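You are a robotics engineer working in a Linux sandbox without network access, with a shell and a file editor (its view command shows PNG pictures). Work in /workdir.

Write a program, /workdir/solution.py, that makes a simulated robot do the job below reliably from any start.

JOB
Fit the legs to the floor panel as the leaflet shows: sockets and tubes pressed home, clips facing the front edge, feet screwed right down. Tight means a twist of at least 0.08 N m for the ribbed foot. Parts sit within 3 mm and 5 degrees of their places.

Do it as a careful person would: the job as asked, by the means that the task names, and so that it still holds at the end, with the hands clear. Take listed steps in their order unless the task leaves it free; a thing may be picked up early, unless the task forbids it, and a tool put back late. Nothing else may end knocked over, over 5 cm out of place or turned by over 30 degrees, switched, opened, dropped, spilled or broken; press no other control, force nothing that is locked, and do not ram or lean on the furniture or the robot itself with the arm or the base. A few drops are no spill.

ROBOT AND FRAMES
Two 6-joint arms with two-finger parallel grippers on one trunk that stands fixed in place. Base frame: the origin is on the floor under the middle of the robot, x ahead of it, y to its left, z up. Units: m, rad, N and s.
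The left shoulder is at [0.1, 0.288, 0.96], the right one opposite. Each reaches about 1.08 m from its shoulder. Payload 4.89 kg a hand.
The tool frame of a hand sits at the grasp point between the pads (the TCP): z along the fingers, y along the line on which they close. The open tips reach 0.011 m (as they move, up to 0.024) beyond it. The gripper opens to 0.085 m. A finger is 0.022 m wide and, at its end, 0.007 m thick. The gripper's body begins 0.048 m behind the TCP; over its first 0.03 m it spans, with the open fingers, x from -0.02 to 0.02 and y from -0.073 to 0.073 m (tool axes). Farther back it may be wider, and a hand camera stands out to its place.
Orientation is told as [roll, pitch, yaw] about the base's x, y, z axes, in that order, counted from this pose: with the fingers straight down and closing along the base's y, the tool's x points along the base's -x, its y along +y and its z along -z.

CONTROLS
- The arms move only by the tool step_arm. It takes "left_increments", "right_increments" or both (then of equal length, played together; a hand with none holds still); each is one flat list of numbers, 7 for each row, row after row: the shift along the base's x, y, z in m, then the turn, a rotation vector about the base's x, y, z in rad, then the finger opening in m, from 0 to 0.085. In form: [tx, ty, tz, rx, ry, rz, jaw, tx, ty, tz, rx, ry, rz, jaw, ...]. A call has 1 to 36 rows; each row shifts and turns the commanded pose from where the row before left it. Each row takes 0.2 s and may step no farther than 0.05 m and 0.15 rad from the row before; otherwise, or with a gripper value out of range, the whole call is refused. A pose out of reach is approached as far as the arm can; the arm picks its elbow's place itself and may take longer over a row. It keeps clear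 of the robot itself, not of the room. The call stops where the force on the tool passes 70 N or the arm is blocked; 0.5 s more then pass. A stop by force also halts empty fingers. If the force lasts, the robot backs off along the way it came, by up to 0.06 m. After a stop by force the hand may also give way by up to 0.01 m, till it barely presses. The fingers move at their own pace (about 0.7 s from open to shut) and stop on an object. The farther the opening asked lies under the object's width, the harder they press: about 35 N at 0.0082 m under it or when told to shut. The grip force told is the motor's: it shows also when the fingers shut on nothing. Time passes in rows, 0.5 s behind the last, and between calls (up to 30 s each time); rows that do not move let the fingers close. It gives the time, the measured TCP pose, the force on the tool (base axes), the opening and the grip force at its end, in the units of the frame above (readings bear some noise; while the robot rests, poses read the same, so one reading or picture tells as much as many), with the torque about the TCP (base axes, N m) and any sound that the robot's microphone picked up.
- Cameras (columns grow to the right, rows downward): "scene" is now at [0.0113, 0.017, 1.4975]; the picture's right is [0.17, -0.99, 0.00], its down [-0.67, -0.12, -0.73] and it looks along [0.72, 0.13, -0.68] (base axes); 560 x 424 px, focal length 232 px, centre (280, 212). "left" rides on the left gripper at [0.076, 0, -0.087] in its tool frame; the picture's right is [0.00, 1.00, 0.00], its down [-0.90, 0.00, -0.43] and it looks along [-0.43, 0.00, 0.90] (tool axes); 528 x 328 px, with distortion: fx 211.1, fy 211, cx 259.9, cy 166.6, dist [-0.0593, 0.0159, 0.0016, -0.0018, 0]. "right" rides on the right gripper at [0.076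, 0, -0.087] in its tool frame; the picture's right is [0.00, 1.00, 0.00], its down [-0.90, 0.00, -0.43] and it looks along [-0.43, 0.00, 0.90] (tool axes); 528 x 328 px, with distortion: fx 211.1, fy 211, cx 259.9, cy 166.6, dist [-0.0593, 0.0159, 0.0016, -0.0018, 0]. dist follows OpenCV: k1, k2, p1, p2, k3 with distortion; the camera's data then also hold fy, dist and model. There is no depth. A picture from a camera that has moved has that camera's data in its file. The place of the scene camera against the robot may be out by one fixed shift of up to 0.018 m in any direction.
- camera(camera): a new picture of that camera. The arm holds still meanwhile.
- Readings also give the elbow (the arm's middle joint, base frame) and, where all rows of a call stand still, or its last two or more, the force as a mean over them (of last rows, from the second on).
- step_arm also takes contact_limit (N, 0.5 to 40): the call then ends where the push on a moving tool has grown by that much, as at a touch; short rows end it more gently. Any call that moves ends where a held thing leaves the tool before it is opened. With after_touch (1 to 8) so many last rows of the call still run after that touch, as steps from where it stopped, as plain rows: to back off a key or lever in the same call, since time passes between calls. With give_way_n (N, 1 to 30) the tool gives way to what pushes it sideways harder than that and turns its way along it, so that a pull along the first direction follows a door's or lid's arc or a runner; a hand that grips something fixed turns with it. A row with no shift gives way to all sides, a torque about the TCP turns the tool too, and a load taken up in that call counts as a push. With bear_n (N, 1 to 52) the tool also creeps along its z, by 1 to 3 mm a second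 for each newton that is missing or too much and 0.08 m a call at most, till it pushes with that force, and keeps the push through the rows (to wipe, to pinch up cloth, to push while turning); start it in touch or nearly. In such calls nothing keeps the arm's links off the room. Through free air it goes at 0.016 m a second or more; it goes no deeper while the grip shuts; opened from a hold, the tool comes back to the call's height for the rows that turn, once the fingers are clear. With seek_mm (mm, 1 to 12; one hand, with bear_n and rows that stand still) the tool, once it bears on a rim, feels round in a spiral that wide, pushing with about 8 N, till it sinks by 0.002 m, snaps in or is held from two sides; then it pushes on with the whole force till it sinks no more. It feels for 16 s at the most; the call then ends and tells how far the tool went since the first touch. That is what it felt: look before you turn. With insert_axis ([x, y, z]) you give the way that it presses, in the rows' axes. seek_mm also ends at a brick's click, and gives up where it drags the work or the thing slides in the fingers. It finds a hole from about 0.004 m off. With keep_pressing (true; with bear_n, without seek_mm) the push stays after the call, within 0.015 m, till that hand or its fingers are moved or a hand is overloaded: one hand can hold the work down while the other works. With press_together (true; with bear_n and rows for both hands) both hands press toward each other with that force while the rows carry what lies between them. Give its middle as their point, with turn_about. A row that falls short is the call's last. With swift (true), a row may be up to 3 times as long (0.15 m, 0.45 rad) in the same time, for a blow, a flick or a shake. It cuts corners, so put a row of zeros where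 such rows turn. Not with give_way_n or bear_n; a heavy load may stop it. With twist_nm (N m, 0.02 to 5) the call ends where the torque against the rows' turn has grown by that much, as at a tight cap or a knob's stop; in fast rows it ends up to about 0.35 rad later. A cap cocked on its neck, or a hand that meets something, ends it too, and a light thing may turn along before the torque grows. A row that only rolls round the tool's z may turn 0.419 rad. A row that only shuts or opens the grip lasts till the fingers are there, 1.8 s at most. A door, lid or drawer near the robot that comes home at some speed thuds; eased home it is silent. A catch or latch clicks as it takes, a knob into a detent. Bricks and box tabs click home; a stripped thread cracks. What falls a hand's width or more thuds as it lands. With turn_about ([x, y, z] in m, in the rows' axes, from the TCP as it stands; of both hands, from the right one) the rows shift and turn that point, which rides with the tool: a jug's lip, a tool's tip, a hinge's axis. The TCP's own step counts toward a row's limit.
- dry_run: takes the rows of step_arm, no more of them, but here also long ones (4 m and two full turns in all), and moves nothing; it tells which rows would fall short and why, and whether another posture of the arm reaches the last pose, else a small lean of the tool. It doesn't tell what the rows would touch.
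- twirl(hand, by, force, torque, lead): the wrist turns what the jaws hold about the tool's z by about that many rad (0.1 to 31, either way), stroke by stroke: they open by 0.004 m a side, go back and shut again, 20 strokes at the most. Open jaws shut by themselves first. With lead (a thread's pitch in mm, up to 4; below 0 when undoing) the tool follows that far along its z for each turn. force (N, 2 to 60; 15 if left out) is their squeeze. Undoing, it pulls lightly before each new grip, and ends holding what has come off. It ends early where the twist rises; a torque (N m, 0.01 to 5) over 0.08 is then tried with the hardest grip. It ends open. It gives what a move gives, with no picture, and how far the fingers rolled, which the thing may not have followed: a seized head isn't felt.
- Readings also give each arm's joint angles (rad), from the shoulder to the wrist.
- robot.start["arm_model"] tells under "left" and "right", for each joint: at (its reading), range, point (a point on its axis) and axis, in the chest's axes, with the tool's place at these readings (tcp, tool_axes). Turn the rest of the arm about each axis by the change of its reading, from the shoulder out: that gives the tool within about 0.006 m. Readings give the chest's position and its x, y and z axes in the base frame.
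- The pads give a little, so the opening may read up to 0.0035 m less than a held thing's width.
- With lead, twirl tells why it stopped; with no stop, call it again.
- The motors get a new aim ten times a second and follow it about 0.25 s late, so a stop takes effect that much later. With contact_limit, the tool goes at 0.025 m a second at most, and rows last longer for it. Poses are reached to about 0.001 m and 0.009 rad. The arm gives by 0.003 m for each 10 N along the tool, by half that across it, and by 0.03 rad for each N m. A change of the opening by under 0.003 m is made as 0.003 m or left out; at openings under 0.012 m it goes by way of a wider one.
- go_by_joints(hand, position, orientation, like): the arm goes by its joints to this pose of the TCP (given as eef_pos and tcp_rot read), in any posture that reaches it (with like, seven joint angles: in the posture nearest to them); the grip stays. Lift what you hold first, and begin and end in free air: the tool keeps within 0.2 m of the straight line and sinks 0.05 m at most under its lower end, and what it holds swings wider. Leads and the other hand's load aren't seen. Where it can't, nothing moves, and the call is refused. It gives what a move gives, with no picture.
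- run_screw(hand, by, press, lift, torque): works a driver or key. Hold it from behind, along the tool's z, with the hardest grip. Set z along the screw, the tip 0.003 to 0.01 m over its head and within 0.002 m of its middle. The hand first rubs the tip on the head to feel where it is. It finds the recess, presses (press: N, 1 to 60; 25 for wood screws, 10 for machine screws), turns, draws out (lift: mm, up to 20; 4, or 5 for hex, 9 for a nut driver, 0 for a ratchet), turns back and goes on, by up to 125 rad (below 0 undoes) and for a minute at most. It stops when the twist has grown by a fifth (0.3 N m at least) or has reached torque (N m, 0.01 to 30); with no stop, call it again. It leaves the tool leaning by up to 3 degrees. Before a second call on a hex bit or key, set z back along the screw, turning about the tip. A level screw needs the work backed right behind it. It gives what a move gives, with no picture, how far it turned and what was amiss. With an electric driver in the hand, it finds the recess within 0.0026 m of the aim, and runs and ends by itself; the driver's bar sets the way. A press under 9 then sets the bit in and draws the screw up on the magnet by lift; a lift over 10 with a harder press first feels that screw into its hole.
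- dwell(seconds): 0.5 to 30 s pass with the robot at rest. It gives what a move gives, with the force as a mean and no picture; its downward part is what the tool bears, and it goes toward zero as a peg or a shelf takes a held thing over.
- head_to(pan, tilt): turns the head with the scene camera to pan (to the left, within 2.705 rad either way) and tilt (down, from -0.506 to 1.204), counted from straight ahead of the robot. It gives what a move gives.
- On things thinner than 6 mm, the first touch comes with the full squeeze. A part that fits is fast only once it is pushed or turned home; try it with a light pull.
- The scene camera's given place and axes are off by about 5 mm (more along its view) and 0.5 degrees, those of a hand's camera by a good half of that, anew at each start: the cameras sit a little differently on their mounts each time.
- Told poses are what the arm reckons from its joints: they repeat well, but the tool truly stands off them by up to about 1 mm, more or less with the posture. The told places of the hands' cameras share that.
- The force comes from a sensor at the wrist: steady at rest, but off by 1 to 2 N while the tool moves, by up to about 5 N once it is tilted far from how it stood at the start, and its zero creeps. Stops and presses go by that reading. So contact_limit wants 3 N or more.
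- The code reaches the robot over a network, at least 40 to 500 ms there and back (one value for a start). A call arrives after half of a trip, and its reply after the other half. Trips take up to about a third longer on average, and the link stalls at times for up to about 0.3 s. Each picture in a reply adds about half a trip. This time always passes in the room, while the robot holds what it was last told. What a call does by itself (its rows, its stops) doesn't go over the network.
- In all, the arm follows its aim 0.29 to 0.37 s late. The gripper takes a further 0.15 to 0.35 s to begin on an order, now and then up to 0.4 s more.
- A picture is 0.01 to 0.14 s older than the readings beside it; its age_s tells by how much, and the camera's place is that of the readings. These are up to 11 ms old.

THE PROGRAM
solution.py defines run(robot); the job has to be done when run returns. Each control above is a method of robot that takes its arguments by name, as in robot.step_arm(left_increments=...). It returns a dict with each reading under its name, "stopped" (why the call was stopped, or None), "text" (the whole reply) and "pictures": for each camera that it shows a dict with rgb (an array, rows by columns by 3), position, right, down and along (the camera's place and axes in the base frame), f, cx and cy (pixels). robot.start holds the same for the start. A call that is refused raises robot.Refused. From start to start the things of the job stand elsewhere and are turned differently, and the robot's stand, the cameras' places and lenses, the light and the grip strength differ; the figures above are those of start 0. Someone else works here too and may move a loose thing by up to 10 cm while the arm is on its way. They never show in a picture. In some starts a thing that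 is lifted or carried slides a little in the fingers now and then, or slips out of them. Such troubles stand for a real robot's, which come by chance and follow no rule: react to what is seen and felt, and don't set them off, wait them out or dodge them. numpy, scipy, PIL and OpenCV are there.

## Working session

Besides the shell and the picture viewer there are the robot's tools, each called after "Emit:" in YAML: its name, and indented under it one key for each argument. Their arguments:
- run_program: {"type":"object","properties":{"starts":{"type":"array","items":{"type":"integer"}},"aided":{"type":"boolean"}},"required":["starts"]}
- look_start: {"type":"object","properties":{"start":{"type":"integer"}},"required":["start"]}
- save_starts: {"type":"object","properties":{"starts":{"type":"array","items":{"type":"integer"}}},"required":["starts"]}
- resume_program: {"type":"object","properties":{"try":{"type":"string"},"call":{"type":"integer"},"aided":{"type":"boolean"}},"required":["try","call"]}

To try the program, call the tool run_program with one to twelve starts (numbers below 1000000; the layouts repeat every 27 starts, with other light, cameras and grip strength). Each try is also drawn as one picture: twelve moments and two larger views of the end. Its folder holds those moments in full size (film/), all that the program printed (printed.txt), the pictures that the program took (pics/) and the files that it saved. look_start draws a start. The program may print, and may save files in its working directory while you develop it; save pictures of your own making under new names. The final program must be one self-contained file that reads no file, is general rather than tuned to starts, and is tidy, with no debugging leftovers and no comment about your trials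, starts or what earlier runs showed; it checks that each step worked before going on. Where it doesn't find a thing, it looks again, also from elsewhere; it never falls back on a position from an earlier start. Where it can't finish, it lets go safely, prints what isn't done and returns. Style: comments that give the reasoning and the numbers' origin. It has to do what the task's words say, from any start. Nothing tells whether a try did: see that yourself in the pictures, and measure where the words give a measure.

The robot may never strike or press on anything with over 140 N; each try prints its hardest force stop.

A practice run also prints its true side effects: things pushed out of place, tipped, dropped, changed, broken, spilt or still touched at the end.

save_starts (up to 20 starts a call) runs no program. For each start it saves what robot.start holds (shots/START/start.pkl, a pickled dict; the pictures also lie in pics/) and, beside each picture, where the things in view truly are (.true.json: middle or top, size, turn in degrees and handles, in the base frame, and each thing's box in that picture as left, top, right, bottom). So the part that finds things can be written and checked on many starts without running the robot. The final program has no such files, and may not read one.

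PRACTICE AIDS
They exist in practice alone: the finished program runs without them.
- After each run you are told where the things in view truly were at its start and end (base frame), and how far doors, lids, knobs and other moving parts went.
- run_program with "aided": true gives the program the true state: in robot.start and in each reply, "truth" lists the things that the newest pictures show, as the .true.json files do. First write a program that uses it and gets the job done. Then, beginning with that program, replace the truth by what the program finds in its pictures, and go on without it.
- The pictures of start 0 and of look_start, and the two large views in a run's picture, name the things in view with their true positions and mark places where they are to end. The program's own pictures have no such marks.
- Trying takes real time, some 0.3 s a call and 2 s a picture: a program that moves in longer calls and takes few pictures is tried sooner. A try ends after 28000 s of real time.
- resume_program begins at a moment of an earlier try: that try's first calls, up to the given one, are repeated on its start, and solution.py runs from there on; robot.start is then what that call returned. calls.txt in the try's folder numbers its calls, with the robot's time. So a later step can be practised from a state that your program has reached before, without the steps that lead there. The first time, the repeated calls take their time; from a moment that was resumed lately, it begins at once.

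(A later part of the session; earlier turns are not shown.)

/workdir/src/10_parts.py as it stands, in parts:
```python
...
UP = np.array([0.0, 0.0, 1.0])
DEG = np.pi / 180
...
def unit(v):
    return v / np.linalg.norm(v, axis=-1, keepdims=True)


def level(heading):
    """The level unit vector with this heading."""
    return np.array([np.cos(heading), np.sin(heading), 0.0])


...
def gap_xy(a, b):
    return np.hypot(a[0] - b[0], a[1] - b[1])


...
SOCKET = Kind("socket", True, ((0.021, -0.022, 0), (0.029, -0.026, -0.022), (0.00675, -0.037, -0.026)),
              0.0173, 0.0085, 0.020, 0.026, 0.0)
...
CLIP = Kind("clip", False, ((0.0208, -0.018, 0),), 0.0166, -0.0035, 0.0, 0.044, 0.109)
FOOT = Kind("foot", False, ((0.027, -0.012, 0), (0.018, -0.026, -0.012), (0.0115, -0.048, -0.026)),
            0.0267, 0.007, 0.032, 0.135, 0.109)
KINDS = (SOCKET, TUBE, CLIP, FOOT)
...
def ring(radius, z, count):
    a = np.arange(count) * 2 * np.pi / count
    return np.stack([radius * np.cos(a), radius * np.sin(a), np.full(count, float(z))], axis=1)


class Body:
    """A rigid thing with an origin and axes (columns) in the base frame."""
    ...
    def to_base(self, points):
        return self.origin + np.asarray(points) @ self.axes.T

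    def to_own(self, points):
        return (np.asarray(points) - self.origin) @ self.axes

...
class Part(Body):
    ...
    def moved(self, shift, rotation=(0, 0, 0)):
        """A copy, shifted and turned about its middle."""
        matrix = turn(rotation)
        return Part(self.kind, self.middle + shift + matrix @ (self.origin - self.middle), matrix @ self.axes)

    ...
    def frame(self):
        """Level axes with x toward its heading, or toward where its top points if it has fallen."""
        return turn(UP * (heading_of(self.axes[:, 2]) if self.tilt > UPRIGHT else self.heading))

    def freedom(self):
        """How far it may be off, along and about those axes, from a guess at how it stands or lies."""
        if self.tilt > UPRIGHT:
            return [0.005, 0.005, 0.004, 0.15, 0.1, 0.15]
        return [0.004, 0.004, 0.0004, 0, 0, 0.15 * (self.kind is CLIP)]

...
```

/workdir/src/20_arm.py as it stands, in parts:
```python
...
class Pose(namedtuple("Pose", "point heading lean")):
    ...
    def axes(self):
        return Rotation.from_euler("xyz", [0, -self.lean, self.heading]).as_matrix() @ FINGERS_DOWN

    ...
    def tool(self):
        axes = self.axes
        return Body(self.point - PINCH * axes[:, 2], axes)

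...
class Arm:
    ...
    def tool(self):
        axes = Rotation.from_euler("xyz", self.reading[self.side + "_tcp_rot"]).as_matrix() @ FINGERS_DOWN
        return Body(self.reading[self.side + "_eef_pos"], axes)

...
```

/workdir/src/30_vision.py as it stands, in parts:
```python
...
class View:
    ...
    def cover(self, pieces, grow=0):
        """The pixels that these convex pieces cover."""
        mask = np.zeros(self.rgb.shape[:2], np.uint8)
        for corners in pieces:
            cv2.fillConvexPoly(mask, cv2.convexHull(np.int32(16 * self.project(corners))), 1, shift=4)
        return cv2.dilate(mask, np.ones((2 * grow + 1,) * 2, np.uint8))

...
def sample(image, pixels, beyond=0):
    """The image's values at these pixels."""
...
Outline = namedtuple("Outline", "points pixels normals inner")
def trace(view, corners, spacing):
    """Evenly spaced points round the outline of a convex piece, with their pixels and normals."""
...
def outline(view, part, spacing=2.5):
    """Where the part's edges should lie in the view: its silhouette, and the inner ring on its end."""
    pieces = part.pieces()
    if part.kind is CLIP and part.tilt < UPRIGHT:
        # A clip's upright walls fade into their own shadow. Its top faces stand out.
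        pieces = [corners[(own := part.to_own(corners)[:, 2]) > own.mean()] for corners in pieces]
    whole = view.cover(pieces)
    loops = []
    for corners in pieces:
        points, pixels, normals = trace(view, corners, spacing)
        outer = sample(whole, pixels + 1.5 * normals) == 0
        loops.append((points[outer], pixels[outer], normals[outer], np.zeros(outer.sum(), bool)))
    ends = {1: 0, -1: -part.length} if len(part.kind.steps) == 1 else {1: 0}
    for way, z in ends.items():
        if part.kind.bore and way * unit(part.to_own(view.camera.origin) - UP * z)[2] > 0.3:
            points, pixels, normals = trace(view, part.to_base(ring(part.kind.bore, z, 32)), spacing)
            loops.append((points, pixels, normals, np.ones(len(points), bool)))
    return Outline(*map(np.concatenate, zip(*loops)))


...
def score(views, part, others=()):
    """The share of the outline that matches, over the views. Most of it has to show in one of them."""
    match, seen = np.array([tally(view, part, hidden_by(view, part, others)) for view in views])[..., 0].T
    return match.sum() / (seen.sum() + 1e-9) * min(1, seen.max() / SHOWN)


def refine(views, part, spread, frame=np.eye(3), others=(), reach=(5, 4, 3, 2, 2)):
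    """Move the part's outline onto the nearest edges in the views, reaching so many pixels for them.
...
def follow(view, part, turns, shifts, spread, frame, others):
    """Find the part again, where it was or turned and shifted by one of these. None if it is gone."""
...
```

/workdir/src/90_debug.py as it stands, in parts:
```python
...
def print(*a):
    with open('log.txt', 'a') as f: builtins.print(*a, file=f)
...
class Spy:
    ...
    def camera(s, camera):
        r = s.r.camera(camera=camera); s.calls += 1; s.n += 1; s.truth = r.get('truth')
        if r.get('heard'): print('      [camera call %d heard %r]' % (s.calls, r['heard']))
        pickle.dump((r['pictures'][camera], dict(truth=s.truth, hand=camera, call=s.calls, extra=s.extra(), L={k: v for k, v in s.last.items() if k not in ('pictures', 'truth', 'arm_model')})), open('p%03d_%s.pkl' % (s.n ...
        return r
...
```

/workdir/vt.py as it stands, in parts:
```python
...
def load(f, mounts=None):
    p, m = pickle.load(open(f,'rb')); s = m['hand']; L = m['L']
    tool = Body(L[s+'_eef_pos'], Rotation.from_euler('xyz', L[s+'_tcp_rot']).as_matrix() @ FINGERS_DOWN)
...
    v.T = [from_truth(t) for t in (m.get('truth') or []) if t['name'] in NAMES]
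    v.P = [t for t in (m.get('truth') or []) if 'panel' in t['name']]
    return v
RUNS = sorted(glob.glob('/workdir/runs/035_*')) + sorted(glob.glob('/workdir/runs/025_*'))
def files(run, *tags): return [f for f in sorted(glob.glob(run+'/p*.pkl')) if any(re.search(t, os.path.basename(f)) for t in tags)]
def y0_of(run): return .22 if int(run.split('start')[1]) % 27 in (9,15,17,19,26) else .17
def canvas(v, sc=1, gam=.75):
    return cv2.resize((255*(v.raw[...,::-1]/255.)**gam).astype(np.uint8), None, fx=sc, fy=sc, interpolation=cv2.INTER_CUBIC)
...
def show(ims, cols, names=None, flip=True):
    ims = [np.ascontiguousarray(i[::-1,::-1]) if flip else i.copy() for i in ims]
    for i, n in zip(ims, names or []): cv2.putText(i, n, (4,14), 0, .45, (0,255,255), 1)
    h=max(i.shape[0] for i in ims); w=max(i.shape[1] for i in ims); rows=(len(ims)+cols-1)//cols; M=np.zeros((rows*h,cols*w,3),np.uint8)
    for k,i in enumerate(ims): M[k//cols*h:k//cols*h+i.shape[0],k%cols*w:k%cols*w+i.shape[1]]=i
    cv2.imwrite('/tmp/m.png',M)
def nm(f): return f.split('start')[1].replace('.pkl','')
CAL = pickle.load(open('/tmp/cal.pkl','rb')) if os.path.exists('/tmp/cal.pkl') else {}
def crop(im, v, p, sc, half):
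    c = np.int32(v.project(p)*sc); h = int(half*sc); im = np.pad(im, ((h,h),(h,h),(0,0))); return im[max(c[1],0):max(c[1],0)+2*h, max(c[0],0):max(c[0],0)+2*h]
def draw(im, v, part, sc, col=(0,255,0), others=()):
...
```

```bash
cd /workdir && cat src/90_debug.py mk.sh vt.py py; cat /tmp/t2.py
```

```text
# ================================================================ practice wrapper
import pickle, time, builtins
np.set_printoptions(suppress=True, linewidth=200)
def print(*a):
    with open('log.txt', 'a') as f: builtins.print(*a, file=f)
def log(arm, text):
    p = arm.pose
    print('   %6.1f %s %s | %s h%.2f l%.1f F%s o%.4f' % (arm.reading['clock'], arm.side[0], text, p.point.round(4), p.heading, p.lean/DEG, arm.force, arm.opening))
def tag(job, t): job.arms[0].robot.tag = t
NAMES = {'leg socket': SOCKET, 'leg tube': TUBE, 'plinth clip': CLIP, 'ribbed foot': FOOT}
def from_truth(t):
    kind = NAMES[t['name']]; c = np.array(t['centre'], float); h = np.radians(t['yaw']) - np.pi/2
    R = turn(UP*h) if kind is CLIP else np.eye(3)
    if t['tilt'] > 8: R = turn(np.array([0, np.radians(t['tilt']), 0]))
    if kind is CLIP: o = c - R @ [.007, 0, -.004]
    else: o = c + R @ [0, 0, -kind.steps[-1][1]/2]
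    if t['tilt'] <= 8 and kind is not CLIP: o[2] = t['foot_top_z'][1]
    p = Part(kind, o, R); p.t = t; return p
def truths(job): return [from_truth(t) for t in job.arms[0].robot.truth or [] if t['name'] in NAMES]
def versus(T, p):
    c = [t for t in T if t.kind is p.kind]
    if not c: return '?'
    t = min(c, key=lambda t: np.linalg.norm(t.middle - p.middle))
    return 'err %s tilt %.1f/%s%s' % (((p.middle - t.middle)*1000).round(1), p.tilt/DEG, t.t['tilt'], ' dyaw %.1f' % (wrap(p.heading - t.heading)/DEG) if p.kind is CLIP else '')
def log_part(job, arm, what, p):
    print('      p%03d %s %s %s' % (job.arms[0].robot.n, what, np.round(follow.info, 2), 'NONE' if p is None else '%s %s %s' % (p.kind.name, p.origin.round(4), versus(truths(job), p))))
def log_survey(job):
    b = job.bench; print('panel', b.panel.origin.round(4), round(b.panel.heading/DEG, 2), calibrate.info[:2], [(a.mount*1000).round(1) for a in job.arms])
    print('found', len(b.loose), np.round(find_parts.info, 2), 'cpu', time.process_time())
def log_leg(job, leg): print('   leg', leg.name, (leg.offset*1000).round(1), leg.sounds)
def recover_by_truth(self):
    for arm in self.arms:
        if arm.load is not None: print('   load at trouble', arm.opening)
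        arm.set_jaws(min(.085, arm.opening + .015)); arm.load = None
        if arm.pose.point[2] < .95: arm.go(arm.within_reach(arm.pose.at_height(.97)))
    loose = []; b = self.bench; b.loose = []
    for arm, sg in zip(self.arms[::-1], (-1, 1)):
        tag(self, 'lost'); self.look_from(arm, Pose(b.panel.origin + [-.1, .25*sg, .28], 0, 0))
        for p in truths(self):
            if p.tilt > .1: print('   FALLEN', p.t)
            elif all(np.linalg.norm(p.middle - q.middle) > .018 or q.kind is not p.kind for q in b.parts()): b.loose.append(p)
def finish_debug(self):
    b = self.bench
    for leg in b.legs[2:]:
        arm = self.arms[int(leg.hole[1] < 0)]; tag(self, 'final')
        self.travel(arm, Pose(b.seat(leg, .1) + [-.075, 0, 0], 0, 15*DEG), .085); arm.look()
    print([(l.name, [k.name for k in l.done], l.snapped) for l in b.legs])
class Spy:
    def __init__(s, robot):
        s.r = robot; s.start = robot.start; s.Refused = robot.Refused; s.n = 0; s.calls = 0; s.last = robot.start; s.tag = ''; s.truth = robot.start.get('truth'); s.extra = lambda: None
    def step_arm(s, **k):
        r = s.r.step_arm(**k); s.calls += 1; s.last = r
        if r.get('heard'): print('      [call %d %.1f heard %r]' % (s.calls, r['clock'], r['heard']))
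        if r['stopped'] and 'as much as was asked' not in r['stopped']: print('      [call %d %.1f STOP %s]' % (s.calls, r['clock'], r['stopped'][:200]))
        return r
    def camera(s, camera):
        r = s.r.camera(camera=camera); s.calls += 1; s.n += 1; s.truth = r.get('truth')
        if r.get('heard'): print('      [camera call %d heard %r]' % (s.calls, r['heard']))
        pickle.dump((r['pictures'][camera], dict(truth=s.truth, hand=camera, call=s.calls, extra=s.extra(), L={k: v for k, v in s.last.items() if k not in ('pictures', 'truth', 'arm_model')})), open('p%03d_%s.pkl' % (s.n, s.tag), 'wb'))
        return r
    def __getattr__(s, name):
        def f(**k):
            s.calls += 1; return getattr(s.r, name)(**k)
        return f
def plain(p): return None if p is None else (p.kind.name, p.origin.copy(), p.axes.copy())
def dump_state(j):
    b = j.bench
    return dict(arms={a.side: dict(load=plain(a.load), mount=a.mount, tint=a.tint, jaw=a.jaw, middle=list(a.jaw_middle), source=a.source and tuple(a.source)) for a in j.arms},
                bench=b and dict(panel=(b.panel.origin, b.panel.axes), loose=[plain(p) for p in b.loose], boxes=list(b.boxes),
                                 legs=[dict(offset=l.offset.copy(), parts=[plain(p) for p in l.parts.values()], sounds=list(l.sounds), done=[k.name for k in l.done]) for l in b.legs]))
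def make_job(robot):
    spy = Spy(robot); j = Job(spy); spy.extra = lambda: dump_state(j); return j
def run(robot):
    make_job(robot).run()
    print('cpu', time.process_time())
cd /workdir && cat src/10_parts.py src/20_arm.py src/30_vision.py src/40_bench.py src/50_job.py src/90_debug.py $(for e in "$@"; do echo src/$e.py; done) > solution.py && python3 -c "import solution"
# offline vision test helpers
import pickle, glob, re, numpy as np, cv2, os, sys
src = ''.join(open('/workdir/src/'+f).read() for f in ('10_parts.py','20_arm.py','30_vision.py'))
exec(compile(src,'allsrc','exec'), globals())
open('/tmp/allsrc.py','w').write(src)
NAMES = {'leg socket': SOCKET, 'leg tube': TUBE, 'plinth clip': CLIP, 'ribbed foot': FOOT}
def from_truth(t):
    kind = NAMES[t['name']]; c = np.array(t['centre'], float); h = np.radians(t['yaw']) - np.pi/2
    R = turn(UP*h) if kind is CLIP else np.eye(3)
    if t['tilt'] > 8: R = turn(np.array([0, np.radians(t['tilt']), 0]))
    if kind is CLIP: o = c - R @ [.007, 0, -.004]
    else: o = c + R @ [0, 0, -kind.steps[-1][1]/2]
    if t['tilt'] <= 8 and kind is not CLIP: o[2] = t['foot_top_z'][1]
    p = Part(kind, o, R); p.t = t; return p
def load(f, mounts=None):
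    p, m = pickle.load(open(f,'rb')); s = m['hand']; L = m['L']
    tool = Body(L[s+'_eef_pos'], Rotation.from_euler('xyz', L[s+'_tcp_rot']).as_matrix() @ FINGERS_DOWN)
    v = View(p, tool, L[s+'_opening'], *((np.zeros(6),np.zeros(3)) if mounts is None else mounts[s])); v.side = s; v.m = m; v.f = f; v.raw = p['rgb']
    v.T = [from_truth(t) for t in (m.get('truth') or []) if t['name'] in NAMES]
    v.P = [t for t in (m.get('truth') or []) if 'panel' in t['name']]
    return v
RUNS = sorted(glob.glob('/workdir/runs/035_*')) + sorted(glob.glob('/workdir/runs/025_*'))
def files(run, *tags): return [f for f in sorted(glob.glob(run+'/p*.pkl')) if any(re.search(t, os.path.basename(f)) for t in tags)]
def y0_of(run): return .22 if int(run.split('start')[1]) % 27 in (9,15,17,19,26) else .17
def canvas(v, sc=1, gam=.75):
    return cv2.resize((255*(v.raw[...,::-1]/255.)**gam).astype(np.uint8), None, fx=sc, fy=sc, interpolation=cv2.INTER_CUBIC)
def dots(im, px, sc, col, r=1):
    for u in np.reshape(px,(-1,2)): cv2.circle(im, tuple(np.int32(((u+.5)*sc-.5)*16)), int(r*16), col, -1, cv2.LINE_AA, 4)
def edge(im, mask, sc, col):
    m = cv2.resize(mask, None, fx=sc, fy=sc, interpolation=cv2.INTER_NEAREST); im[(m>0)&(cv2.erode(m,np.ones((3,3),np.uint8))==0)] = col
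def show(ims, cols, names=None, flip=True):
    ims = [np.ascontiguousarray(i[::-1,::-1]) if flip else i.copy() for i in ims]
    for i, n in zip(ims, names or []): cv2.putText(i, n, (4,14), 0, .45, (0,255,255), 1)
    h=max(i.shape[0] for i in ims); w=max(i.shape[1] for i in ims); rows=(len(ims)+cols-1)//cols; M=np.zeros((rows*h,cols*w,3),np.uint8)
    for k,i in enumerate(ims): M[k//cols*h:k//cols*h+i.shape[0],k%cols*w:k%cols*w+i.shape[1]]=i
    cv2.imwrite('/tmp/m.png',M)
def nm(f): return f.split('start')[1].replace('.pkl','')
CAL = pickle.load(open('/tmp/cal.pkl','rb')) if os.path.exists('/tmp/cal.pkl') else {}
def crop(im, v, p, sc, half):
    c = np.int32(v.project(p)*sc); h = int(half*sc); im = np.pad(im, ((h,h),(h,h),(0,0))); return im[max(c[1],0):max(c[1],0)+2*h, max(c[0],0):max(c[0],0)+2*h]
def draw(im, v, part, sc, col=(0,255,0), others=()):
    o = outline(v, part, 3); dots(im, o.pixels[visible(v, o, hidden_by(v, part, others), o.pixels)], sc, col, 1)
def ground(panel, xy):
    own = np.column_stack([xy, np.zeros(len(xy))]); z = np.full(len(xy), BOARD[0,2])
    for box in (BOARD, PANEL): z[((xy > box[0,:2]) & (xy < box[1,:2])).all(1)] = box[1,2]
    return z
def layouts(panel, kind, box, fallen):
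    xy = np.array(list(product(np.arange(box[0], box[1], .003), np.arange(box[2], box[3], .003)))); out = []
    for roll, pitch in (RESTS[kind] if fallen else [(0,0)]):
        for h in range(0, 360 if kind is CLIP or pitch % 180 else 1, 15):
            if kind is TUBE and h >= 180: continue
            t = Part(kind, [0,0,0], Rotation.from_euler('xyz', [roll, pitch, h], degrees=True).as_matrix())
            z = ground(panel, xy) - t.skin()[:,2].min() if fallen else np.full(len(xy), kind.stock)
            out.append((t, panel.to_base(np.column_stack([xy, z]))))
    return out
#!/bin/sh
PYTHONPATH=/workdir:$PYTHONPATH exec python3 "$@"
from vt import *
np.set_printoptions(suppress=True, linewidth=200, precision=2)
out={}
for R in RUNS:
    V=[load(f) for f in files(R,'survey','cal')]
    ps=[find_panel(v) for v in V]
    print(R[-12:], ''.join('.' if p is None else '#' for p in ps), len(V))
    ok=[p for p in ps if p is not None]
    for p in ok:
        d=p.origin-[.82,y0_of(R),.77]
        if np.abs(d).max()>.008: print('   off',d*1000,p.heading)
    panel,m=calibrate([[v for v in V if v.side==s] for s in ('left','right')],ok[0])
    print('   ',calibrate.info[:2],(panel.origin-[.82,y0_of(R),.77])*1000,round(panel.heading/DEG,2),m[0]*1000,m[1]*1000)
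    out[R]=(panel.origin,panel.axes,{s:(m[i],tint_of([v for v in V if v.side==s],panel)) for i,s in enumerate(('left','right'))})
pickle.dump(out,open('/tmp/cal.pkl','wb'))
```

View /workdir/start0/pics/000_scene.png

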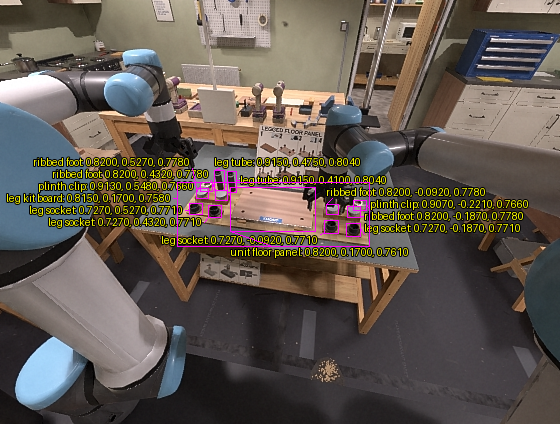

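```bash
cd /workdir && grep -E "held|TROUBLE|SIDE|tight|found|panel|STOP|peck|near|  leg " runs/036_start18/log.txt | cut -c1-170 | head -90; sed -n 1,22p runs/036_start17/log.txt | cut -c1-200
```

```text
panel [0.8197 0.1704 0.7689] 0.06 (33, np.float64(0.4435329170193254)) [array([ 1.9,  0.1, -6. , -1.7,  1.1, -1.8]), array([-1.8, -1.9,  1.4,  5.1, -0.3, -4.1])]
found 14 [0.96 0.93 0.9  0.89 0.93 0.93 0.91 0.89 0.85 0.83 0.83 0.82 1.   0.96] cpu 18.800123182
      p016 near [0.78 0.78 1.  ] socket [ 0.7268 -0.0919  0.789 ] err [-0.2  0.1 -1. ] tilt 0.0/0
      p017 held [0.81 0.82 0.79] socket [0.9012 0.032  0.8705] err [ 0.1  0.1 -1.5] tilt 0.5/0
    118.5 l peck 0 touched True depth 10.1 [-0.3  1.   1.8] | [0.8898 0.0353 0.7881] h-0.26 l6.0 F[0.  0.1 1.7] o0.0409
   leg rear right [-0.1 -0.3  0. ] ['snap']
      p018 near [0.84 0.84 1.  ] socket [0.7263 0.4324 0.7889] err [-0.7  0.4 -1.1] tilt 0.0/0
      p019 held [0.8  0.81 0.74] socket [0.901  0.3063 0.8716] err [-0.   0.2 -1.4] tilt 0.3/0
    150.4 l peck 0 touched True depth 9.7 [0.1 0.2 1.5] | [0.8891 0.3046 0.7869] h0.04 l0.2 F[0.5 0.1 1.2] o0.0401
   leg rear left [0.4 0.  0. ] ['snap']
      p020 near [0.86 0.86 1.  ] socket [ 0.7268 -0.186   0.7888] err [-0.2  1.  -1.2] tilt 0.0/0
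      p021 held [0.9  0.9  0.73] socket [0.7615 0.0406 0.871 ] err [ 0.3  1.4 -2. ] tilt 0.9/0
    188.8 r peck 0 touched True depth 9.9 [-0.6 -0.4  1.5] | [0.7504 0.0351 0.7876] h0.41 l-0.0 F[-1.  -0.2  1.4] o0.0405
   leg front right [0.2 0.5 0. ] ['snap']
      p022 near [0.83 0.83 1.  ] socket [0.7267 0.5273 0.7889] err [-0.3  0.3 -1.1] tilt 0.0/0
      p023 held [0.94 0.94 0.64] socket [0.7613 0.3056 0.8706] err [-0.6  0.7 -1.4] tilt 0.6/0
    225.4 l peck 0 touched True depth 9.4 [0.3 0.  1.6] | [0.75   0.3046 0.788 ] h0.01 l-0.0 F[ 0.6 -0.3  1.5] o0.0401
   leg front left [0. 0. 0.] ['snap']
      p024 near [0.81 0.81 1.  ] tube [ 0.9155 -0.0684  0.8559] err [ 0.5  1.6 -1.1] tilt 0.0/0
      p025 held [0.82 0.82 0.81] tube [0.8898 0.0361 0.9643] err [ 1.5  1.1 -1.7] tilt 0.3/0
    264.4 r peck 0 touched True depth 20.9 [1.1 0.5 1.4] | [0.8896 0.035  0.8609] h0.33 l14.0 F[0.6 0.3 1.7] o0.0312
   leg rear right [0.4 0.2 0. ] ['snap']
      p026 near [0.77 0.77 1.  ] tube [0.9152 0.4105 0.8559] err [ 0.2  0.5 -1.1] tilt 0.0/0
      p027 held [0.75 0.67 0.75] tube [0.8899 0.3066 0.9649] err [-0.1  0.4 -1.1] tilt 0.2/0
    321.3 l peck 0 touched True depth 20.5 [0.  0.4 0.9] | [0.8898 0.3046 0.8605] h0.04 l0.2 F[ 0.  -0.1  0.7] o0.0315
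   leg rear left [-0.1 -0.6  0. ] ['snap']
      p028 near [0.83 0.83 1.  ] tube [ 0.9156 -0.1339  0.8559] err [ 0.6  1.1 -1.1] tilt 0.0/0
      p029 held [0.75 0.73 0.73] tube [0.7504 0.0377 0.965 ] err [ 1.1  1.2 -2. ] tilt 0.6/0
    371.9 r peck 0 touched True depth 21.2 [0.2 0.2 1.5] | [0.7496 0.0353 0.8599] h0.41 l5.9 F[-0.4 -0.3  1.3] o0.0315
   leg front right [-0.5  0.2  0. ] ['snap']
      p030 near [0.73 0.73 1.  ] tube [0.9154 0.4752 0.8559] err [ 0.4  0.2 -1.1] tilt 0.0/0
      p031 held [0.85 0.86 0.62] tube [0.7492 0.3062 0.9659] err [ 0.3  0.1 -1.1] tilt 0.1/0
    421.9 l peck 0 touched True depth 20.0 [0.4 0.7 1.4] | [0.75   0.3046 0.8599] h0.01 l-0.0 F[ 0.1 -0.1  0.8] o0.0312
   leg front left [-0.2 -0.7  0. ] ['snap']
      p032 near [0.96 0.96 1.  ] clip [ 0.9204 -0.2071  0.7691] err [ 0.4  0.9 -0.9] tilt 0.0/0 dyaw 0.2
      p033 held [0.89 0.89 0.89] clip [0.7894 0.0365 0.9606] err [ 0.5  1.6 -1.4] tilt 0.8/1 dyaw 1.1
    472.7 r peck 0 touched False depth 73.6 [-0.3 -0.2 -0.1] | [0.7497 0.0344 0.8259] h-0.02 l-0.0 F[-1.  -0.4  0.1] o0.0416
   leg front right [ 0.1 -0.2  0. ] ['snap']
      p034 near [0.97 0.97 1.  ] clip [0.9105 0.571  0.7692] err [-0.3  0.6 -0.8] tilt 0.0/0 dyaw 0.3
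      p035 held [0.9 0.9 0.9] clip [0.7887 0.3045 0.9611] err [-0.2  0.5 -0.9] tilt 0.8/0 dyaw -0.4
    504.7 l peck 0 touched False depth 72.2 [-0.3 -0.6  0.3] | [0.7487 0.3046 0.8272] h0.01 l0.4 F[-0.3 -0.7  0.2] o0.0416
   leg front left [-0.2 -1.   0. ] ['snap']
      p036 near [0.82 0.82 1.  ] foot [ 0.8194 -0.0918  0.8008] err [-0.6  0.2 -1.2] tilt 0.0/0
      p037 held [0.77 0.76 0.65] foot [0.876  0.0428 0.9915] err [-0.5 -0.3 -1.5] tilt 1.1/0
    527.1 l peck 0 touched False depth 4.5 [ 0.  -0.7  0.2] | [0.8909 0.0349 0.9147] h-0.26 l5.8 F[ 0.1 -0.9 -0.5] o0.0540
    678.7 l tight True ['snap', 'pop', 'snap'] | [0.8904 0.0344 0.9439] h-0.38 l14.5 F[ 0.3 -0.5 -0.1] o0.0688
   leg rear right [-1.5 -0.   0. ] ['snap', 'pop', 'snap']
      p039 near [0.86 0.86 1.  ] foot [0.8188 0.4321 0.8011] err [-1.2  0.1 -0.9] tilt 0.0/0
      p040 held [0.87 0.87 0.66] foot [0.8893 0.3048 0.9904] err [-0.5 -0.1 -0.6] tilt 0.5/0
    699.5 l peck 0 touched False depth 3.6 [-1.   3.  -0.1] | [0.8883 0.3041 0.9152] h0.03 l-0.1 F[-1.3  2.6  0. ] o0.0528
    787.2 l tight True ['snap', 'pop', 'snap'] | [0.8907 0.3047 0.9435] h0.20 l-0.0 F[ 0.  -0.4 -0.3] o0.0680
   leg rear left [-0.5 -0.6  0. ] ['snap', 'pop', 'snap']
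      p042 near [0.92 0.92 1.  ] foot [ 0.8198 -0.1863  0.8009] err [-0.2  0.7 -1.1] tilt 0.0/0
      p043 held [0.85 0.86 0.67] foot [0.7502 0.0364 0.9912] err [ 0.3  0.4 -0.8] tilt 0.4/0
    812.9 r peck 0 touched False depth 4.5 [-0.4 -0.4  0.2] | [0.7504 0.0356 0.9147] h0.41 l-0.1 F[-1.  -0.8  0.6] o0.0532
    897.9 l SIDE Pose(point=array([0.75093841, 0.0356912 , 0.84688816]), heading=np.float64(0.01593667934375642), lean=np.float64(1.0471975511965976)) | [0.7497 0.036  0.
    943.5 l tight True ['snap', 'pop', 'snap'] | [0.7492 0.0351 0.9432] h-0.31 l0.1 F[ 0.5 -0.2 -0.2] o0.0688
   leg front right [-0.4 -0.   0. ] ['snap', 'pop', 'snap']
      p045 near [0.9 0.9 1. ] foot [0.8194 0.5273 0.8011] err [-0.6  0.3 -0.9] tilt 0.0/0
      p046 held [0.79 0.8  0.68] foot [0.7489 0.3043 0.9902] err [ 0.3  0.2 -1.7] tilt 0.9/0
    965.1 l peck 0 touched False depth 4.0 [-0.7  0.1  0. ] | [0.7505 0.3043 0.9151] h0.01 l-0.0 F[-0.1  0.5  0. ] o0.0536
   1042.6 l SIDE Pose(point=array([0.75019529, 0.30481721, 0.84688816]), heading=np.float64(0.009148928462440198), lean=np.float64(1.0471975511965976)) | [0.7495 0.3045 0
   1087.3 l tight True ['snap', 'pop', 'snap', 'pop', 'snap'] | [0.7493 0.3048 0.9446] h0.03 l0.1 F[ 0.2  0.5 -0.7] o0.0680
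   leg front left [-0.1 -0.1  0. ] ['snap', 'pop', 'snap', 'pop', 'snap']
panel [0.8195 0.2196 0.7695] 0.04 (34, np.float64(0.4786434447187618)) [array([-0.5,  1. , -1.2, -5.7, -4.8, -4.6]), array([-1.3, -1.4,  2.7, -0.1,  1. , -0.5])]
found 14 [0.96 0.92 0.89 0.79 0.91 0.9  0.88 0.86 0.85 0.85 0.82 0.82 1.   0.98] cpu 19.776830557
socket rear right
      p016 near [0.83 0.83 1.  ] socket [ 0.7269 -0.0421  0.7895] err [-0.1 -0.1 -0.5] tilt 0.0/0
      p017 held [0.67 0.62 0.8 ] socket [0.8998 0.0815 0.867 ] err [ 1.2 -1.4 -5. ] tilt 2.1/0
      p017 leg [1.   1.   0.91] hole [0.8897 0.0845 0.7695] ?
    119.6 l miss [-0.6  0.1  0.6] | [0.8891 0.0854 0.8049] h-0.21 l2.0 F[0.5 0.2 0.1] o0.0409
    121.5 l peck 0 touched False depth 13.3 [2.  0.5 2.8] | [0.8895 0.0851 0.7882] h-0.20 l2.1 F[2.5 0.7 2.9] o0.0409
      [call 49 128.5 heard 'snap']
    128.5 l pressed 23 ['snap'] | [0.89   0.0852 0.7865] h-0.20 l2.5 F[-1.9  0.7 21. ] o0.0409
   leg rear right [ 0.1 -0.2  0. ] ['snap']
socket rear left
      p018 near [0.79 0.79 1.  ] socket [0.7264 0.4816 0.7895] err [-0.6 -0.4 -0.5] tilt 0.0/0
      p019 held [0.79 0.8  0.7 ] socket [0.9018 0.3552 0.8713] err [ 0.1  0.  -0.7] tilt 0.9/0
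      p019 leg [0.99 0.99 1.  ] hole [0.8896 0.3547 0.7695] ?
    152.7 l miss [-0.3 -0.1  0.5] | [0.8891 0.355  0.8009] h0.10 l0.2 F[0.2 0.5 0.4] o0.0395
    154.7 l peck 0 touched True depth 9.4 [ 0.2 -0.2  1.5] | [0.8891 0.3552 0.788 ] h0.10 l0.2 F[0.4 0.3 1.9] o0.0395
      [call 67 161.7 heard 'snap']
    161.7 l pressed 23 ['snap'] | [0.8894 0.3551 0.7868] h0.10 l0.4 F[-2.4  0.5 21. ] o0.0395
   leg rear left [0.3 0.1 0. ] ['snap']
socket front right
      p020 near [0.85 0.85 1.  ] socket [ 0.7267 -0.1374  0.7895] err [-0.3 -0.4 -0.5] tilt 0.0/0
```

```bash
cd /workdir && cat >> vt.py <<'EOF'
KN = {k.name: k for k in KINDS}
def unplain(p): return None if p is None else Part(KN[p[0]], p[1], p[2])
def load2(f):
    p, m = pickle.load(open(f,'rb')); a = m['extra']['arms']
    v = load(f, {s: (a[s]['mount'], a[s]['tint']) for s in a}); v.x = m['extra']
    l = unplain(a[v.side]['load']); v.held = l and Part(l.kind, v.tool.to_base(l.origin), v.tool.axes @ l.axes)
    b = v.x['bench']
    if b: v.panel = Body(*b['panel']); v.loose = [unplain(p) for p in b['loose']]; v.fitted = [unplain(p) for l in b['legs'] for p in l['parts']]
    return v
EOF
cat > /tmp/t20.py <<'EOF'
from vt import *
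np.set_printoptions(suppress=True, linewidth=200, precision=4)
ims=[]
for f in files('/workdir/runs/036_start17','socket_held')[:2]:
    v=load2(f); part=v.held
    t=min([t for t in v.T if t.kind is SOCKET], key=lambda t: np.linalg.norm(t.middle-part.middle))
    print(f, part.origin, t.origin, t.t)
    across=v.tool.axes[:,1]; frame=np.column_stack([np.cross(across,UP),across,UP])
    r=refine([v],part,[0.002,0.0015,0.002,0.005,0.03,0],frame,[])
    print(score([v],part),score([v],r),score([v],t), r.origin)
    for p,c in ((None,0),(part,(0,255,0)),(r,(0,0,255))):
        im=canvas(v,3,.55)
        if p: draw(im,v,p,3,c)
        ims.append(crop(im,v,part.middle,3,75))
show(ims,3)
EOF
./py /tmp/t20.py
```

```text
/workdir/runs/036_start17/p017_socket_held.pkl [0.898  0.0833 0.871 ] [0.898 0.083 0.872] {'name': 'leg socket', 'centre': [0.898, 0.083, 0.853], 'size': [0.058, 0.058, 0.037], 'yaw': -78.0, 'tilt': 0, 'foot_top_z': [0.834, 0.872]}
0.4574032058028985 0.6685470688533947 0.5650247356494582 [0.8998 0.0815 0.867 ]
/workdir/runs/036_start17/p019_socket_held.pkl [0.9012 0.3557 0.8707] [0.902 0.355 0.872] {'name': 'leg socket', 'centre': [0.902, 0.355, 0.853], 'size': [0.058, 0.058, 0.037], 'yaw': -100.0, 'tilt': 0, 'foot_top_z': [0.834, 0.872]}
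0.47149010083411064 0.7907081028515428 0.7370969373070275 [0.9018 0.3552 0.8713]
```

View /tmp/m.png

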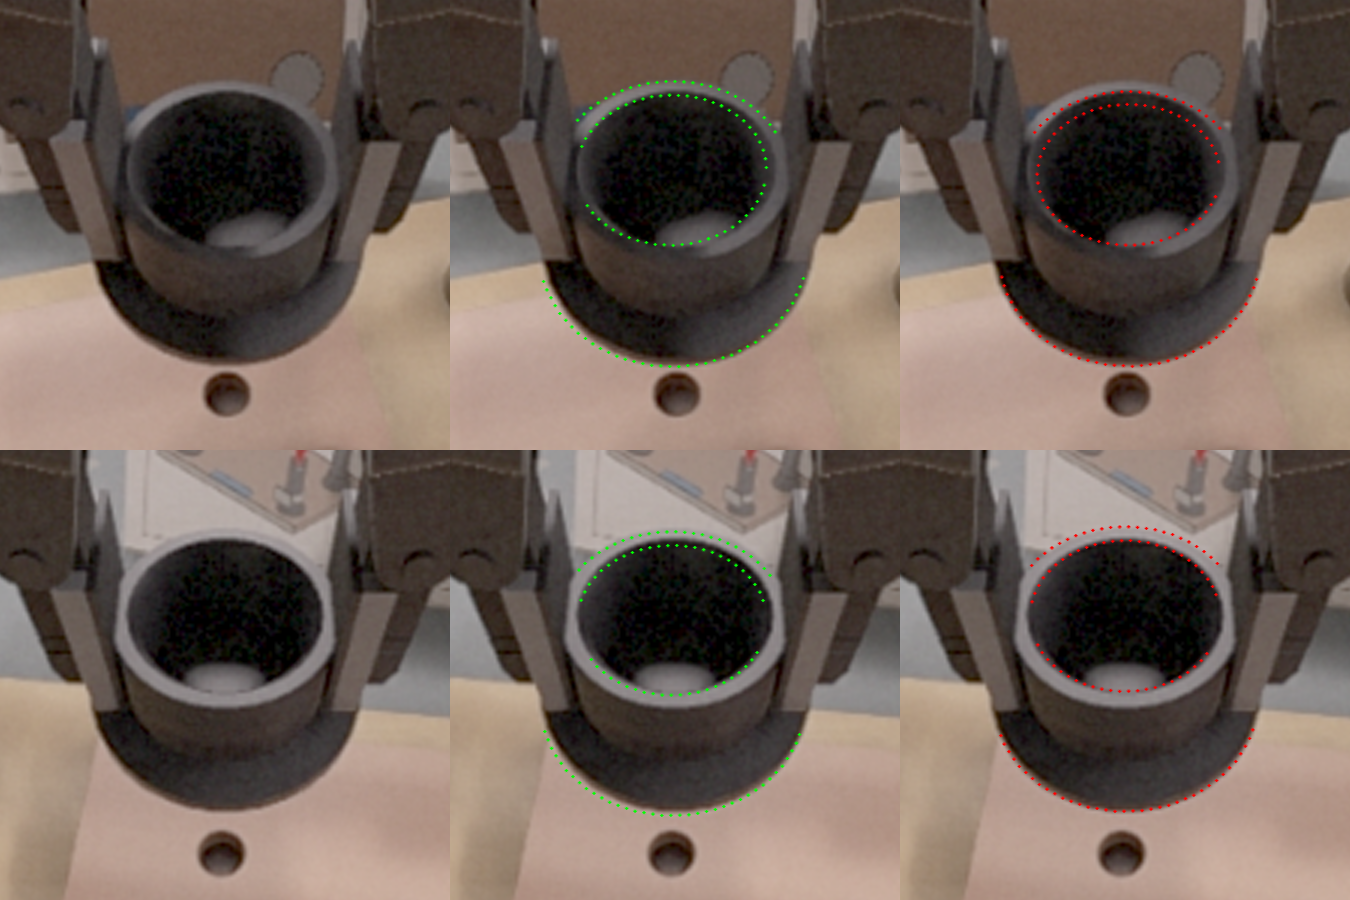

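```bash
cd /workdir && ls -t /tmp/t*.py | head -30; grep -l "held" /tmp/t*.py; ls runs | tail -30; du -sh runs; df -h /workdir | tail -1
```

```text
/tmp/t20.py
/tmp/t10.py
/tmp/t11.py
/tmp/t9.py
/tmp/t8.py
/tmp/t2.py
/tmp/t7.py
/tmp/t6.py
/tmp/t5.py
/tmp/t4.py
/tmp/t3.py
/tmp/t1.py
/tmp/t20.py
/tmp/t5.py
/tmp/t6.py
/tmp/t7.py
/tmp/t9.py
018_start2
019_start2
020_start2
021_start2
022_start2
023_start2
024_start2
025_start3
025_start4
025_start5
025_start9
026_start9
027_start9
028_start9
029_start9
030_start9
031_start9
032_start9
033_start3
034_start5
035_start10
035_start11
035_start12
035_start13
035_start14
035_start15
035_start16
035_start7
036_start17
036_start18
1.2G	runs
/dev/vda        252G  2.6G   79G   4% /
```

```bash
cd /workdir && cat /tmp/t7.py; echo ------; cat /tmp/t9.py; echo -----; cat /tmp/t10.py; echo ----; cat /tmp/t11.py
```

```text
from vt import *
np.set_printoptions(suppress=True, linewidth=200, precision=2)
S={}
G=np.array([[x,y,0] for x in np.linspace(-.05,.05,5) for y in np.linspace(-.1,.1,9)])
for R in RUNS:
  off=CAL[R][0]-[.82,y0_of(R),.77]; panel=Body(*CAL[R][:2]); ref={}
  for s in ('left','right'):
    c=[]
    for f in files(R,'cal'):
        v=load(f,CAL[R][2])
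        if v.side==s: px=v.project(panel.to_base(G)); c.append(sample(v.rgb,px)[v.free(px)])
    ref[s]=np.median(np.concatenate(c),0)
  print(R[-8:],ref)
  for f in files(R,'survey','near','held'):
    v=load(f,CAL[R][2]); n=np.log((v.rgb+8)/(ref[v.side]+8))
    def add(k,px):
        px=px[v.free(px)]; c=sample(n,px); S.setdefault(k,[]).append(np.c_[c[:,1],c[:,2]-c[:,0],c[:,1]-c[:,0]])
    for p in v.T:
        p=p.moved(off)
        if gap_xy(p.origin,v.tool.origin)>.15: continue
        o=outline(v,p); m=o.loops==0; add(p.kind.name+' '+f.split('_')[-1][:4],(o.pixels-2*o.normals)[m])
    add('panel',v.project(panel.to_base(G))); add('board',v.project(panel.to_base([[-.138,y,-.018] for y in np.linspace(-.4,.4,30)])))
    add('table',v.project(panel.to_base([[-.19,y,-.03] for y in np.linspace(-.4,.4,30)])))
for k in sorted(S):
    a=np.concatenate(S[k]); print('%-12s'%k,*[np.percentile(a[:,i],[5,25,50,75,95]) for i in range(3)])
------
from vt import *
np.set_printoptions(suppress=True, linewidth=200, precision=3)
st=pickle.load(open('shots/0/start.pkl','rb'))
class Rb: start=st
a=Arm(Rb,'left'); print(a.base,a.span,a.wrist_aside,a.wrist_ahead,a.hand_length)
m=st['arm_model']['left']; print(np.array(m['point'])); print(np.array(m['axis'])); print(m['tcp'], m['range'])
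# band
R=RUNS[2]; prof=[]
for f in files(R,'tube_held'):
    v=load(f,CAL[R][2]); k,o,A=v.m['extra'][v.side]; p=Part(TUBE,v.tool.to_base(o),v.tool.axes@A)
    p=refine([v],p,[.002,.002,.002,0.005,0.005,0]); e=unit(p.to_own(v.camera.origin)*[1,1,0])
    zs=-np.arange(0,.03,.001); prof.append(sample(v.rgb,v.project(p.to_base(e*.016+zs[:,None]*UP)))[:,1])
print(np.array(prof).round())
# calibration from subsets
np.set_printoptions(precision=2)
for name,sel in (('high',[0,1,2,3,4]),('high+lean',[0,1,2,3,4,6])):
  D=[]
  for R in RUNS:
    V=[load(f) for f in files(R,'survey','cal')]
    W=[[v for v in V if v.side==s] for s in ('left','right')]
    panel,m=calibrate([[w[i] for i in sel] for w in W],Body(*CAL[R][:2]))
    for i,s in enumerate(('left','right')):
        v=W[i][2]; pts=v.tool.to_base([[0,0,.012],[0,0,.1]]); v.mount_as(CAL[R][2][s][0]); own=v.camera.to_own(pts); v.mount_as(m[i])
        D.append([*((v.camera.to_base(own)-pts)*1000).ravel(),(panel.origin[2]-.77)*1000])
  D=np.array(D); print(name,'mean',D.mean(0),'sd',D.std(0),'max',abs(D).max(0))
# ortho of the bench
R=RUNS[2]; V=[load(f,CAL[R][2]) for f in files(R,'survey')]
xs=np.arange(1.2,.4,-.002); ys=np.arange(1.0,-.6,-.002); X,Y=np.meshgrid(xs,ys,indexing='ij'); P=np.stack([X,Y,X*0+.74],-1)
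im=np.where((Y>.17)[...,None],sample(V[2].rgb,V[2].project(P)),sample(V[0].rgb,V[0].project(P)))[...,::-1].astype(np.uint8).copy()
import geo; cv2.imwrite('/tmp/m.png',cv2.resize(geo.grid(im,xs,ys,.1),None,fx=1.6,fy=1.6))
-----
from vt import *
import time
np.set_printoptions(suppress=True, linewidth=200, precision=2)
for R in RUNS[3::2]:
  off=CAL[R][0]-[.82,y0_of(R),.77]; panel=Body(*CAL[R][:2])
  V=[load(f,CAL[R][2]) for f in files(R,'survey')]
  T=[p.moved(off) for v in V for p in v.T]
  t0=time.time(); line=R[-8:]; known=[]
  for K,n in ((SOCKET,4),(FOOT,4),(TUBE,4),(CLIP,2)):
    find_parts.info=[]
    f=find_parts(V,layouts(panel,K,(-.16,.16,-.44,.44),False),known,n+1); known+=f[:n]
    e=[min(np.linalg.norm(p.middle-t.middle) for t in T if t.kind is K)*1000 for p in f]
    line+=' | %s %s e%.1f'%(K.name,np.array(find_parts.info),max(e[:n]))
    if any(p.tilt>.1 for p in f): line+=' TILT'
  print(line,'%.1fs'%(time.time()-t0))
----
from vt import *
ims=[];N=[]
for R in (RUNS[3],RUNS[9],RUNS[7]):
  off=CAL[R][0]-[.82,y0_of(R),.77]
  for f in files(R,'survey','clip_near')[:5]:
    v=load(f,CAL[R][2]); p=min([p for p in v.T if p.kind is CLIP],key=lambda p:gap_xy(p.origin,v.tool.origin)).moved(off)
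    oth=[q.moved(off) for q in v.T if q.kind is not CLIP]
    q=refine([v],p,p.freedom(),others=oth)
    sc=4.5 if 'near' in f else 8
    im=cv2.resize(np.uint8(np.clip(v.rgb[...,::-1]*1.3,0,255)),None,fx=sc,fy=sc,interpolation=cv2.INTER_CUBIC); draw(im,v,q,sc,others=oth); ims.append(crop(im,v,p.middle,sc,155/sc)); N.append(nm(f)+' %.2f'%score([v],q,oth))
show(ims,5,N)
```

```bash
cd /workdir && cat > bench_vis.py <<'EOF'
from vt import *
np.set_printoptions(suppress=True, linewidth=200, precision=2)
def plane(first, second, reach_first, reach_second, step):
    grid = product(np.arange(*reach_first, step), np.arange(*reach_second, step))
    return np.array(list(grid)) @ [first, second]
def items():
    for R in RUNS:
        off=CAL[R][0]-[.82,y0_of(R),.77]
        for f in files(R,'_held','_near'):
            v=load(f,CAL[R][2]); v.off=off
            if 'held' in f:
                e=v.m['extra'].get(v.side)
                if not e: continue
                v.held=Part(KN[e[0]],v.tool.to_base(e[1]),v.tool.axes@e[2])
            yield v
    for R in sorted(glob.glob('/workdir/runs/03[6-9]_*'))+sorted(glob.glob('/workdir/runs/04*_*')):
        for f in files(R,'_held','_near'):
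            v=load2(f)
            if not v.T: continue
            v.off=v.panel.origin-[.82,y0_of(R),.77]; yield v
S={}; rng=np.random.default_rng(0)
for v in items():
    K=KN[os.path.basename(v.f).split('_')[1]]
    if sys.argv[1:] and K.name not in sys.argv[1:]: continue
    T=[p.moved(v.off) for p in v.T]
    c=[p for p in T if p.kind is K]
    if not c: continue
    t=min(c,key=lambda p: np.linalg.norm(p.origin-v.tool.to_base([0,0,.012]) ) if 'held' in v.f else gap_xy(p.origin,v.tool.to_base([0,0,.057])))
    oth=[p for p in T if p is not t]
    if t.tilt>.1: continue
    if 'held' in v.f:
        part=v.held
        if np.linalg.norm(part.middle-t.middle)>.03: continue
        across=v.tool.axes[:,1]; frame=np.column_stack([np.cross(across,UP),across,UP])
        spread=[0.002,0.0015,0.002,0.005,0.03,0.1*(K is CLIP)]
        r=follow(v,part,np.outer(DEG*np.arange(-30,31,3),across),plane(frame[:,0],UP,(-.012,.0125),(-.018,.0065),.0015),spread,frame,[o for o in oth if o.kind.black and K.black])
        key=K.name+' held'
    else:
        part=t.moved(np.r_[rng.normal(0,.001,2),0]); frame=np.eye(3)
        r=follow(v,part,[np.zeros(3)],plane(level(0),level(np.pi/2),(-.024,.025),(-.024,.025),.002),part.freedom(),part.frame(),oth); key=K.name+' near'
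    if r is None: print('NONE',nm(v.f),np.round(follow.info,2)); continue
    e=np.r_[(r.lower_end-t.lower_end)@frame*1000,r.tilt/DEG,max(follow.info[:2])]
    if np.abs(e[:3]).max()>2.2: print('  ',nm(v.f),e,t.t['tilt'])
    S.setdefault(key,[]).append(e)
for k in sorted(S):
    a=np.array(S[k]); print('%-12s %3d'%(k,len(a)),'mean',a.mean(0),'sd',a.std(0),'max',np.abs(a[:,:4]).max(0),'min score %.2f'%a[:,4].min())
EOF
time ./py bench_vis.py
```

```text
NONE 15/p059_foot_held [0.56 0.57 0.65]Traceback (most recent call last):
  File "/workdir/bench_vis.py", line 43, in <module>
    if np.abs(e[:3]).max()>2.2: print('  ',nm(v.f),e,t.t['tilt'])
                                                     ^^^
AttributeError: 'Part' object has no attribute 't'

real	0m36.822s
user	0m35.955s
sys	0m0.803s
```

```bash
cd /workdir && sed -i "s/print('  ',nm(v.f),e,t.t\['tilt'\])/print('  ',nm(v.f),e)/" bench_vis.py && time ./py bench_vis.py
```

```text
NONE 15/p059_foot_held [0.56 0.57 0.65]
   7/p034_tube_near [-0.4   2.26 -0.    0.    0.81]
   7/p050_clip_near [ 8.36 -1.53  0.06  0.    0.96]Traceback (most recent call last):
  File "/workdir/bench_vis.py", line 22, in <module>
    for v in items():
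             ~~~~~^^
  File "/workdir/bench_vis.py", line 12, in items
    e=v.m['extra'].get(v.side)
      ^^^^^^^^^^^^^^^^
AttributeError: 'NoneType' object has no attribute 'get'

real	0m28.053s
user	0m27.381s
sys	0m0.652s
```

```bash
cd /workdir && sed -i "s/e=v.m\['extra'\].get(v.side)/e=(v.m['extra'] or {}).get(v.side)/" bench_vis.py && time ./py bench_vis.py
```

```text
NONE 15/p059_foot_held [0.56 0.57 0.65]
   7/p034_tube_near [-0.4   2.26 -0.    0.    0.81]
   7/p050_clip_near [ 8.36 -1.53  0.06  0.    0.96]
   17/p017_socket_held [ 1.2  -0.6  -4.47  2.1   0.67]
clip held     19 mean [0.44 0.4  0.35 0.71 0.9 ] sd [0.44 0.52 0.36 0.52 0.03] max [1.19 1.64 0.88 2.72] min score 0.85
clip near     28 mean [0.55 0.1  0.1  0.   0.97] sd [1.54 0.58 0.09 0.   0.01] max [8.36 1.53 0.37 0.  ] min score 0.95
foot held     38 mean [ 0.6   0.11 -0.56  0.84  0.77] sd [0.52 0.54 0.47 0.42 0.08] max [1.9  1.54 1.76 2.33] min score 0.61
foot near     54 mean [-0.25  0.02  0.02  0.    0.86] sd [0.32 0.36 0.05 0.   0.04] max [0.99 1.51 0.15 0.  ] min score 0.79
socket held   40 mean [ 0.42  0.05 -0.45  0.64  0.84] sd [0.51 0.51 0.82 0.34 0.06] max [1.26 1.61 4.47 2.1 ] min score 0.67
socket near   56 mean [0.14 0.13 0.02 0.   0.82] sd [0.3  0.36 0.07 0.   0.04] max [0.88 1.68 0.17 0.  ] min score 0.71
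tube held     39 mean [0.67 0.23 0.01 0.47 0.8 ] sd [0.56 0.7  0.57 0.27 0.05] max [1.94 2.02 1.14 1.35] min score 0.73
tube near     54 mean [ 0.44  0.37 -0.01  0.    0.79] sd [0.35 0.5  0.06 0.   0.04] max [1.08 2.26 0.16 0.  ] min score 0.68
real	0m35.540s
user	0m35.043s
sys	0m0.576s
```

```bash
cd /workdir && python3 - <<'EOF'
import re
s=open('src/30_vision.py').read()
old=s[s.index("    whole = view.cover(pieces)\n"):s.index("    return Outline(*map")]
new='''    whole, loops, faces = view.cover(pieces), [], []
    ends = {1: 0, -1: -part.length} if len(part.kind.steps) == 1 else {1: 0}
    for way, z in ends.items():
        if part.kind.bore and way * unit(part.to_own(view.camera.origin) - UP * z)[2] > 0.3:
            points, pixels, normals = trace(view, part.to_base(ring(part.kind.bore, z, 32)), spacing)
            loops.append((points, pixels, normals, np.ones(len(points), bool)))
            faces.append(z)
    for corners in pieces:
        points, pixels, normals = trace(view, corners, spacing)
        outer = sample(whole, pixels + 1.5 * normals) == 0
        for z in faces if part.kind.black else ():
            # The rim of a black part shines, and may be lighter or darker than what lies behind it.
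            outer &= abs(part.to_own(points)[:, 2] - z) > 0.0005
        loops.append((points[outer], pixels[outer], normals[outer], np.zeros(outer.sum(), bool)))
'''
open('src/30_vision.py','w').write(s.replace(old,new))
EOF
./py bench_vis.py socket tube
cat > /tmp/t21.py <<'EOF'
from vt import *
R=[r for r in RUNS if r.endswith('start15')][0]; ims=[]
for f in files(R,'foot_held'):
    v=load(f,CAL[R][2]); e=v.m['extra'][v.side]; part=Part(FOOT,v.tool.to_base(e[1]),v.tool.axes@e[2])
    across=v.tool.axes[:,1]; frame=np.column_stack([np.cross(across,UP),across,UP])
    r=refine([v],part,[0.002,0.0015,0.002,0.005,0.03,0],frame,[]); print(f,score([v],r))
    for p in (None,r):
        im=canvas(v,2,.9)
        if p: draw(im,v,p,2)
        ims.append(crop(im,v,part.middle,2,80))
show(ims,4)
EOF
./py /tmp/t21.py
```

```text
   7/p034_tube_near [-0.36  2.26 -0.01  0.    0.88]
socket held   40 mean [ 0.71  0.05 -0.08  0.83  0.94] sd [0.47 0.52 0.52 0.38 0.03] max [1.54 1.62 1.09 1.58] min score 0.84
socket near   56 mean [0.22 0.14 0.05 0.   0.91] sd [0.31 0.36 0.07 0.   0.04] max [0.99 1.73 0.21 0.  ] min score 0.82
tube held     39 mean [0.69 0.22 0.03 0.47 0.94] sd [0.54 0.7  0.57 0.29 0.05] max [1.93 2.06 1.32 1.34] min score 0.84
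tube near     54 mean [0.49 0.39 0.   0.   0.9 ] sd [0.35 0.51 0.05 0.   0.05] max [1.09 2.26 0.18 0.  ] min score 0.76
/workdir/runs/035_start15/p059_foot_held.pkl 0.556919180977591
/workdir/runs/035_start15/p066_foot_held.pkl 0.7709256376009386
/workdir/runs/035_start15/p072_foot_held.pkl 0.8667206668913474
/workdir/runs/035_start15/p078_foot_held.pkl 0.6123796977292166
```

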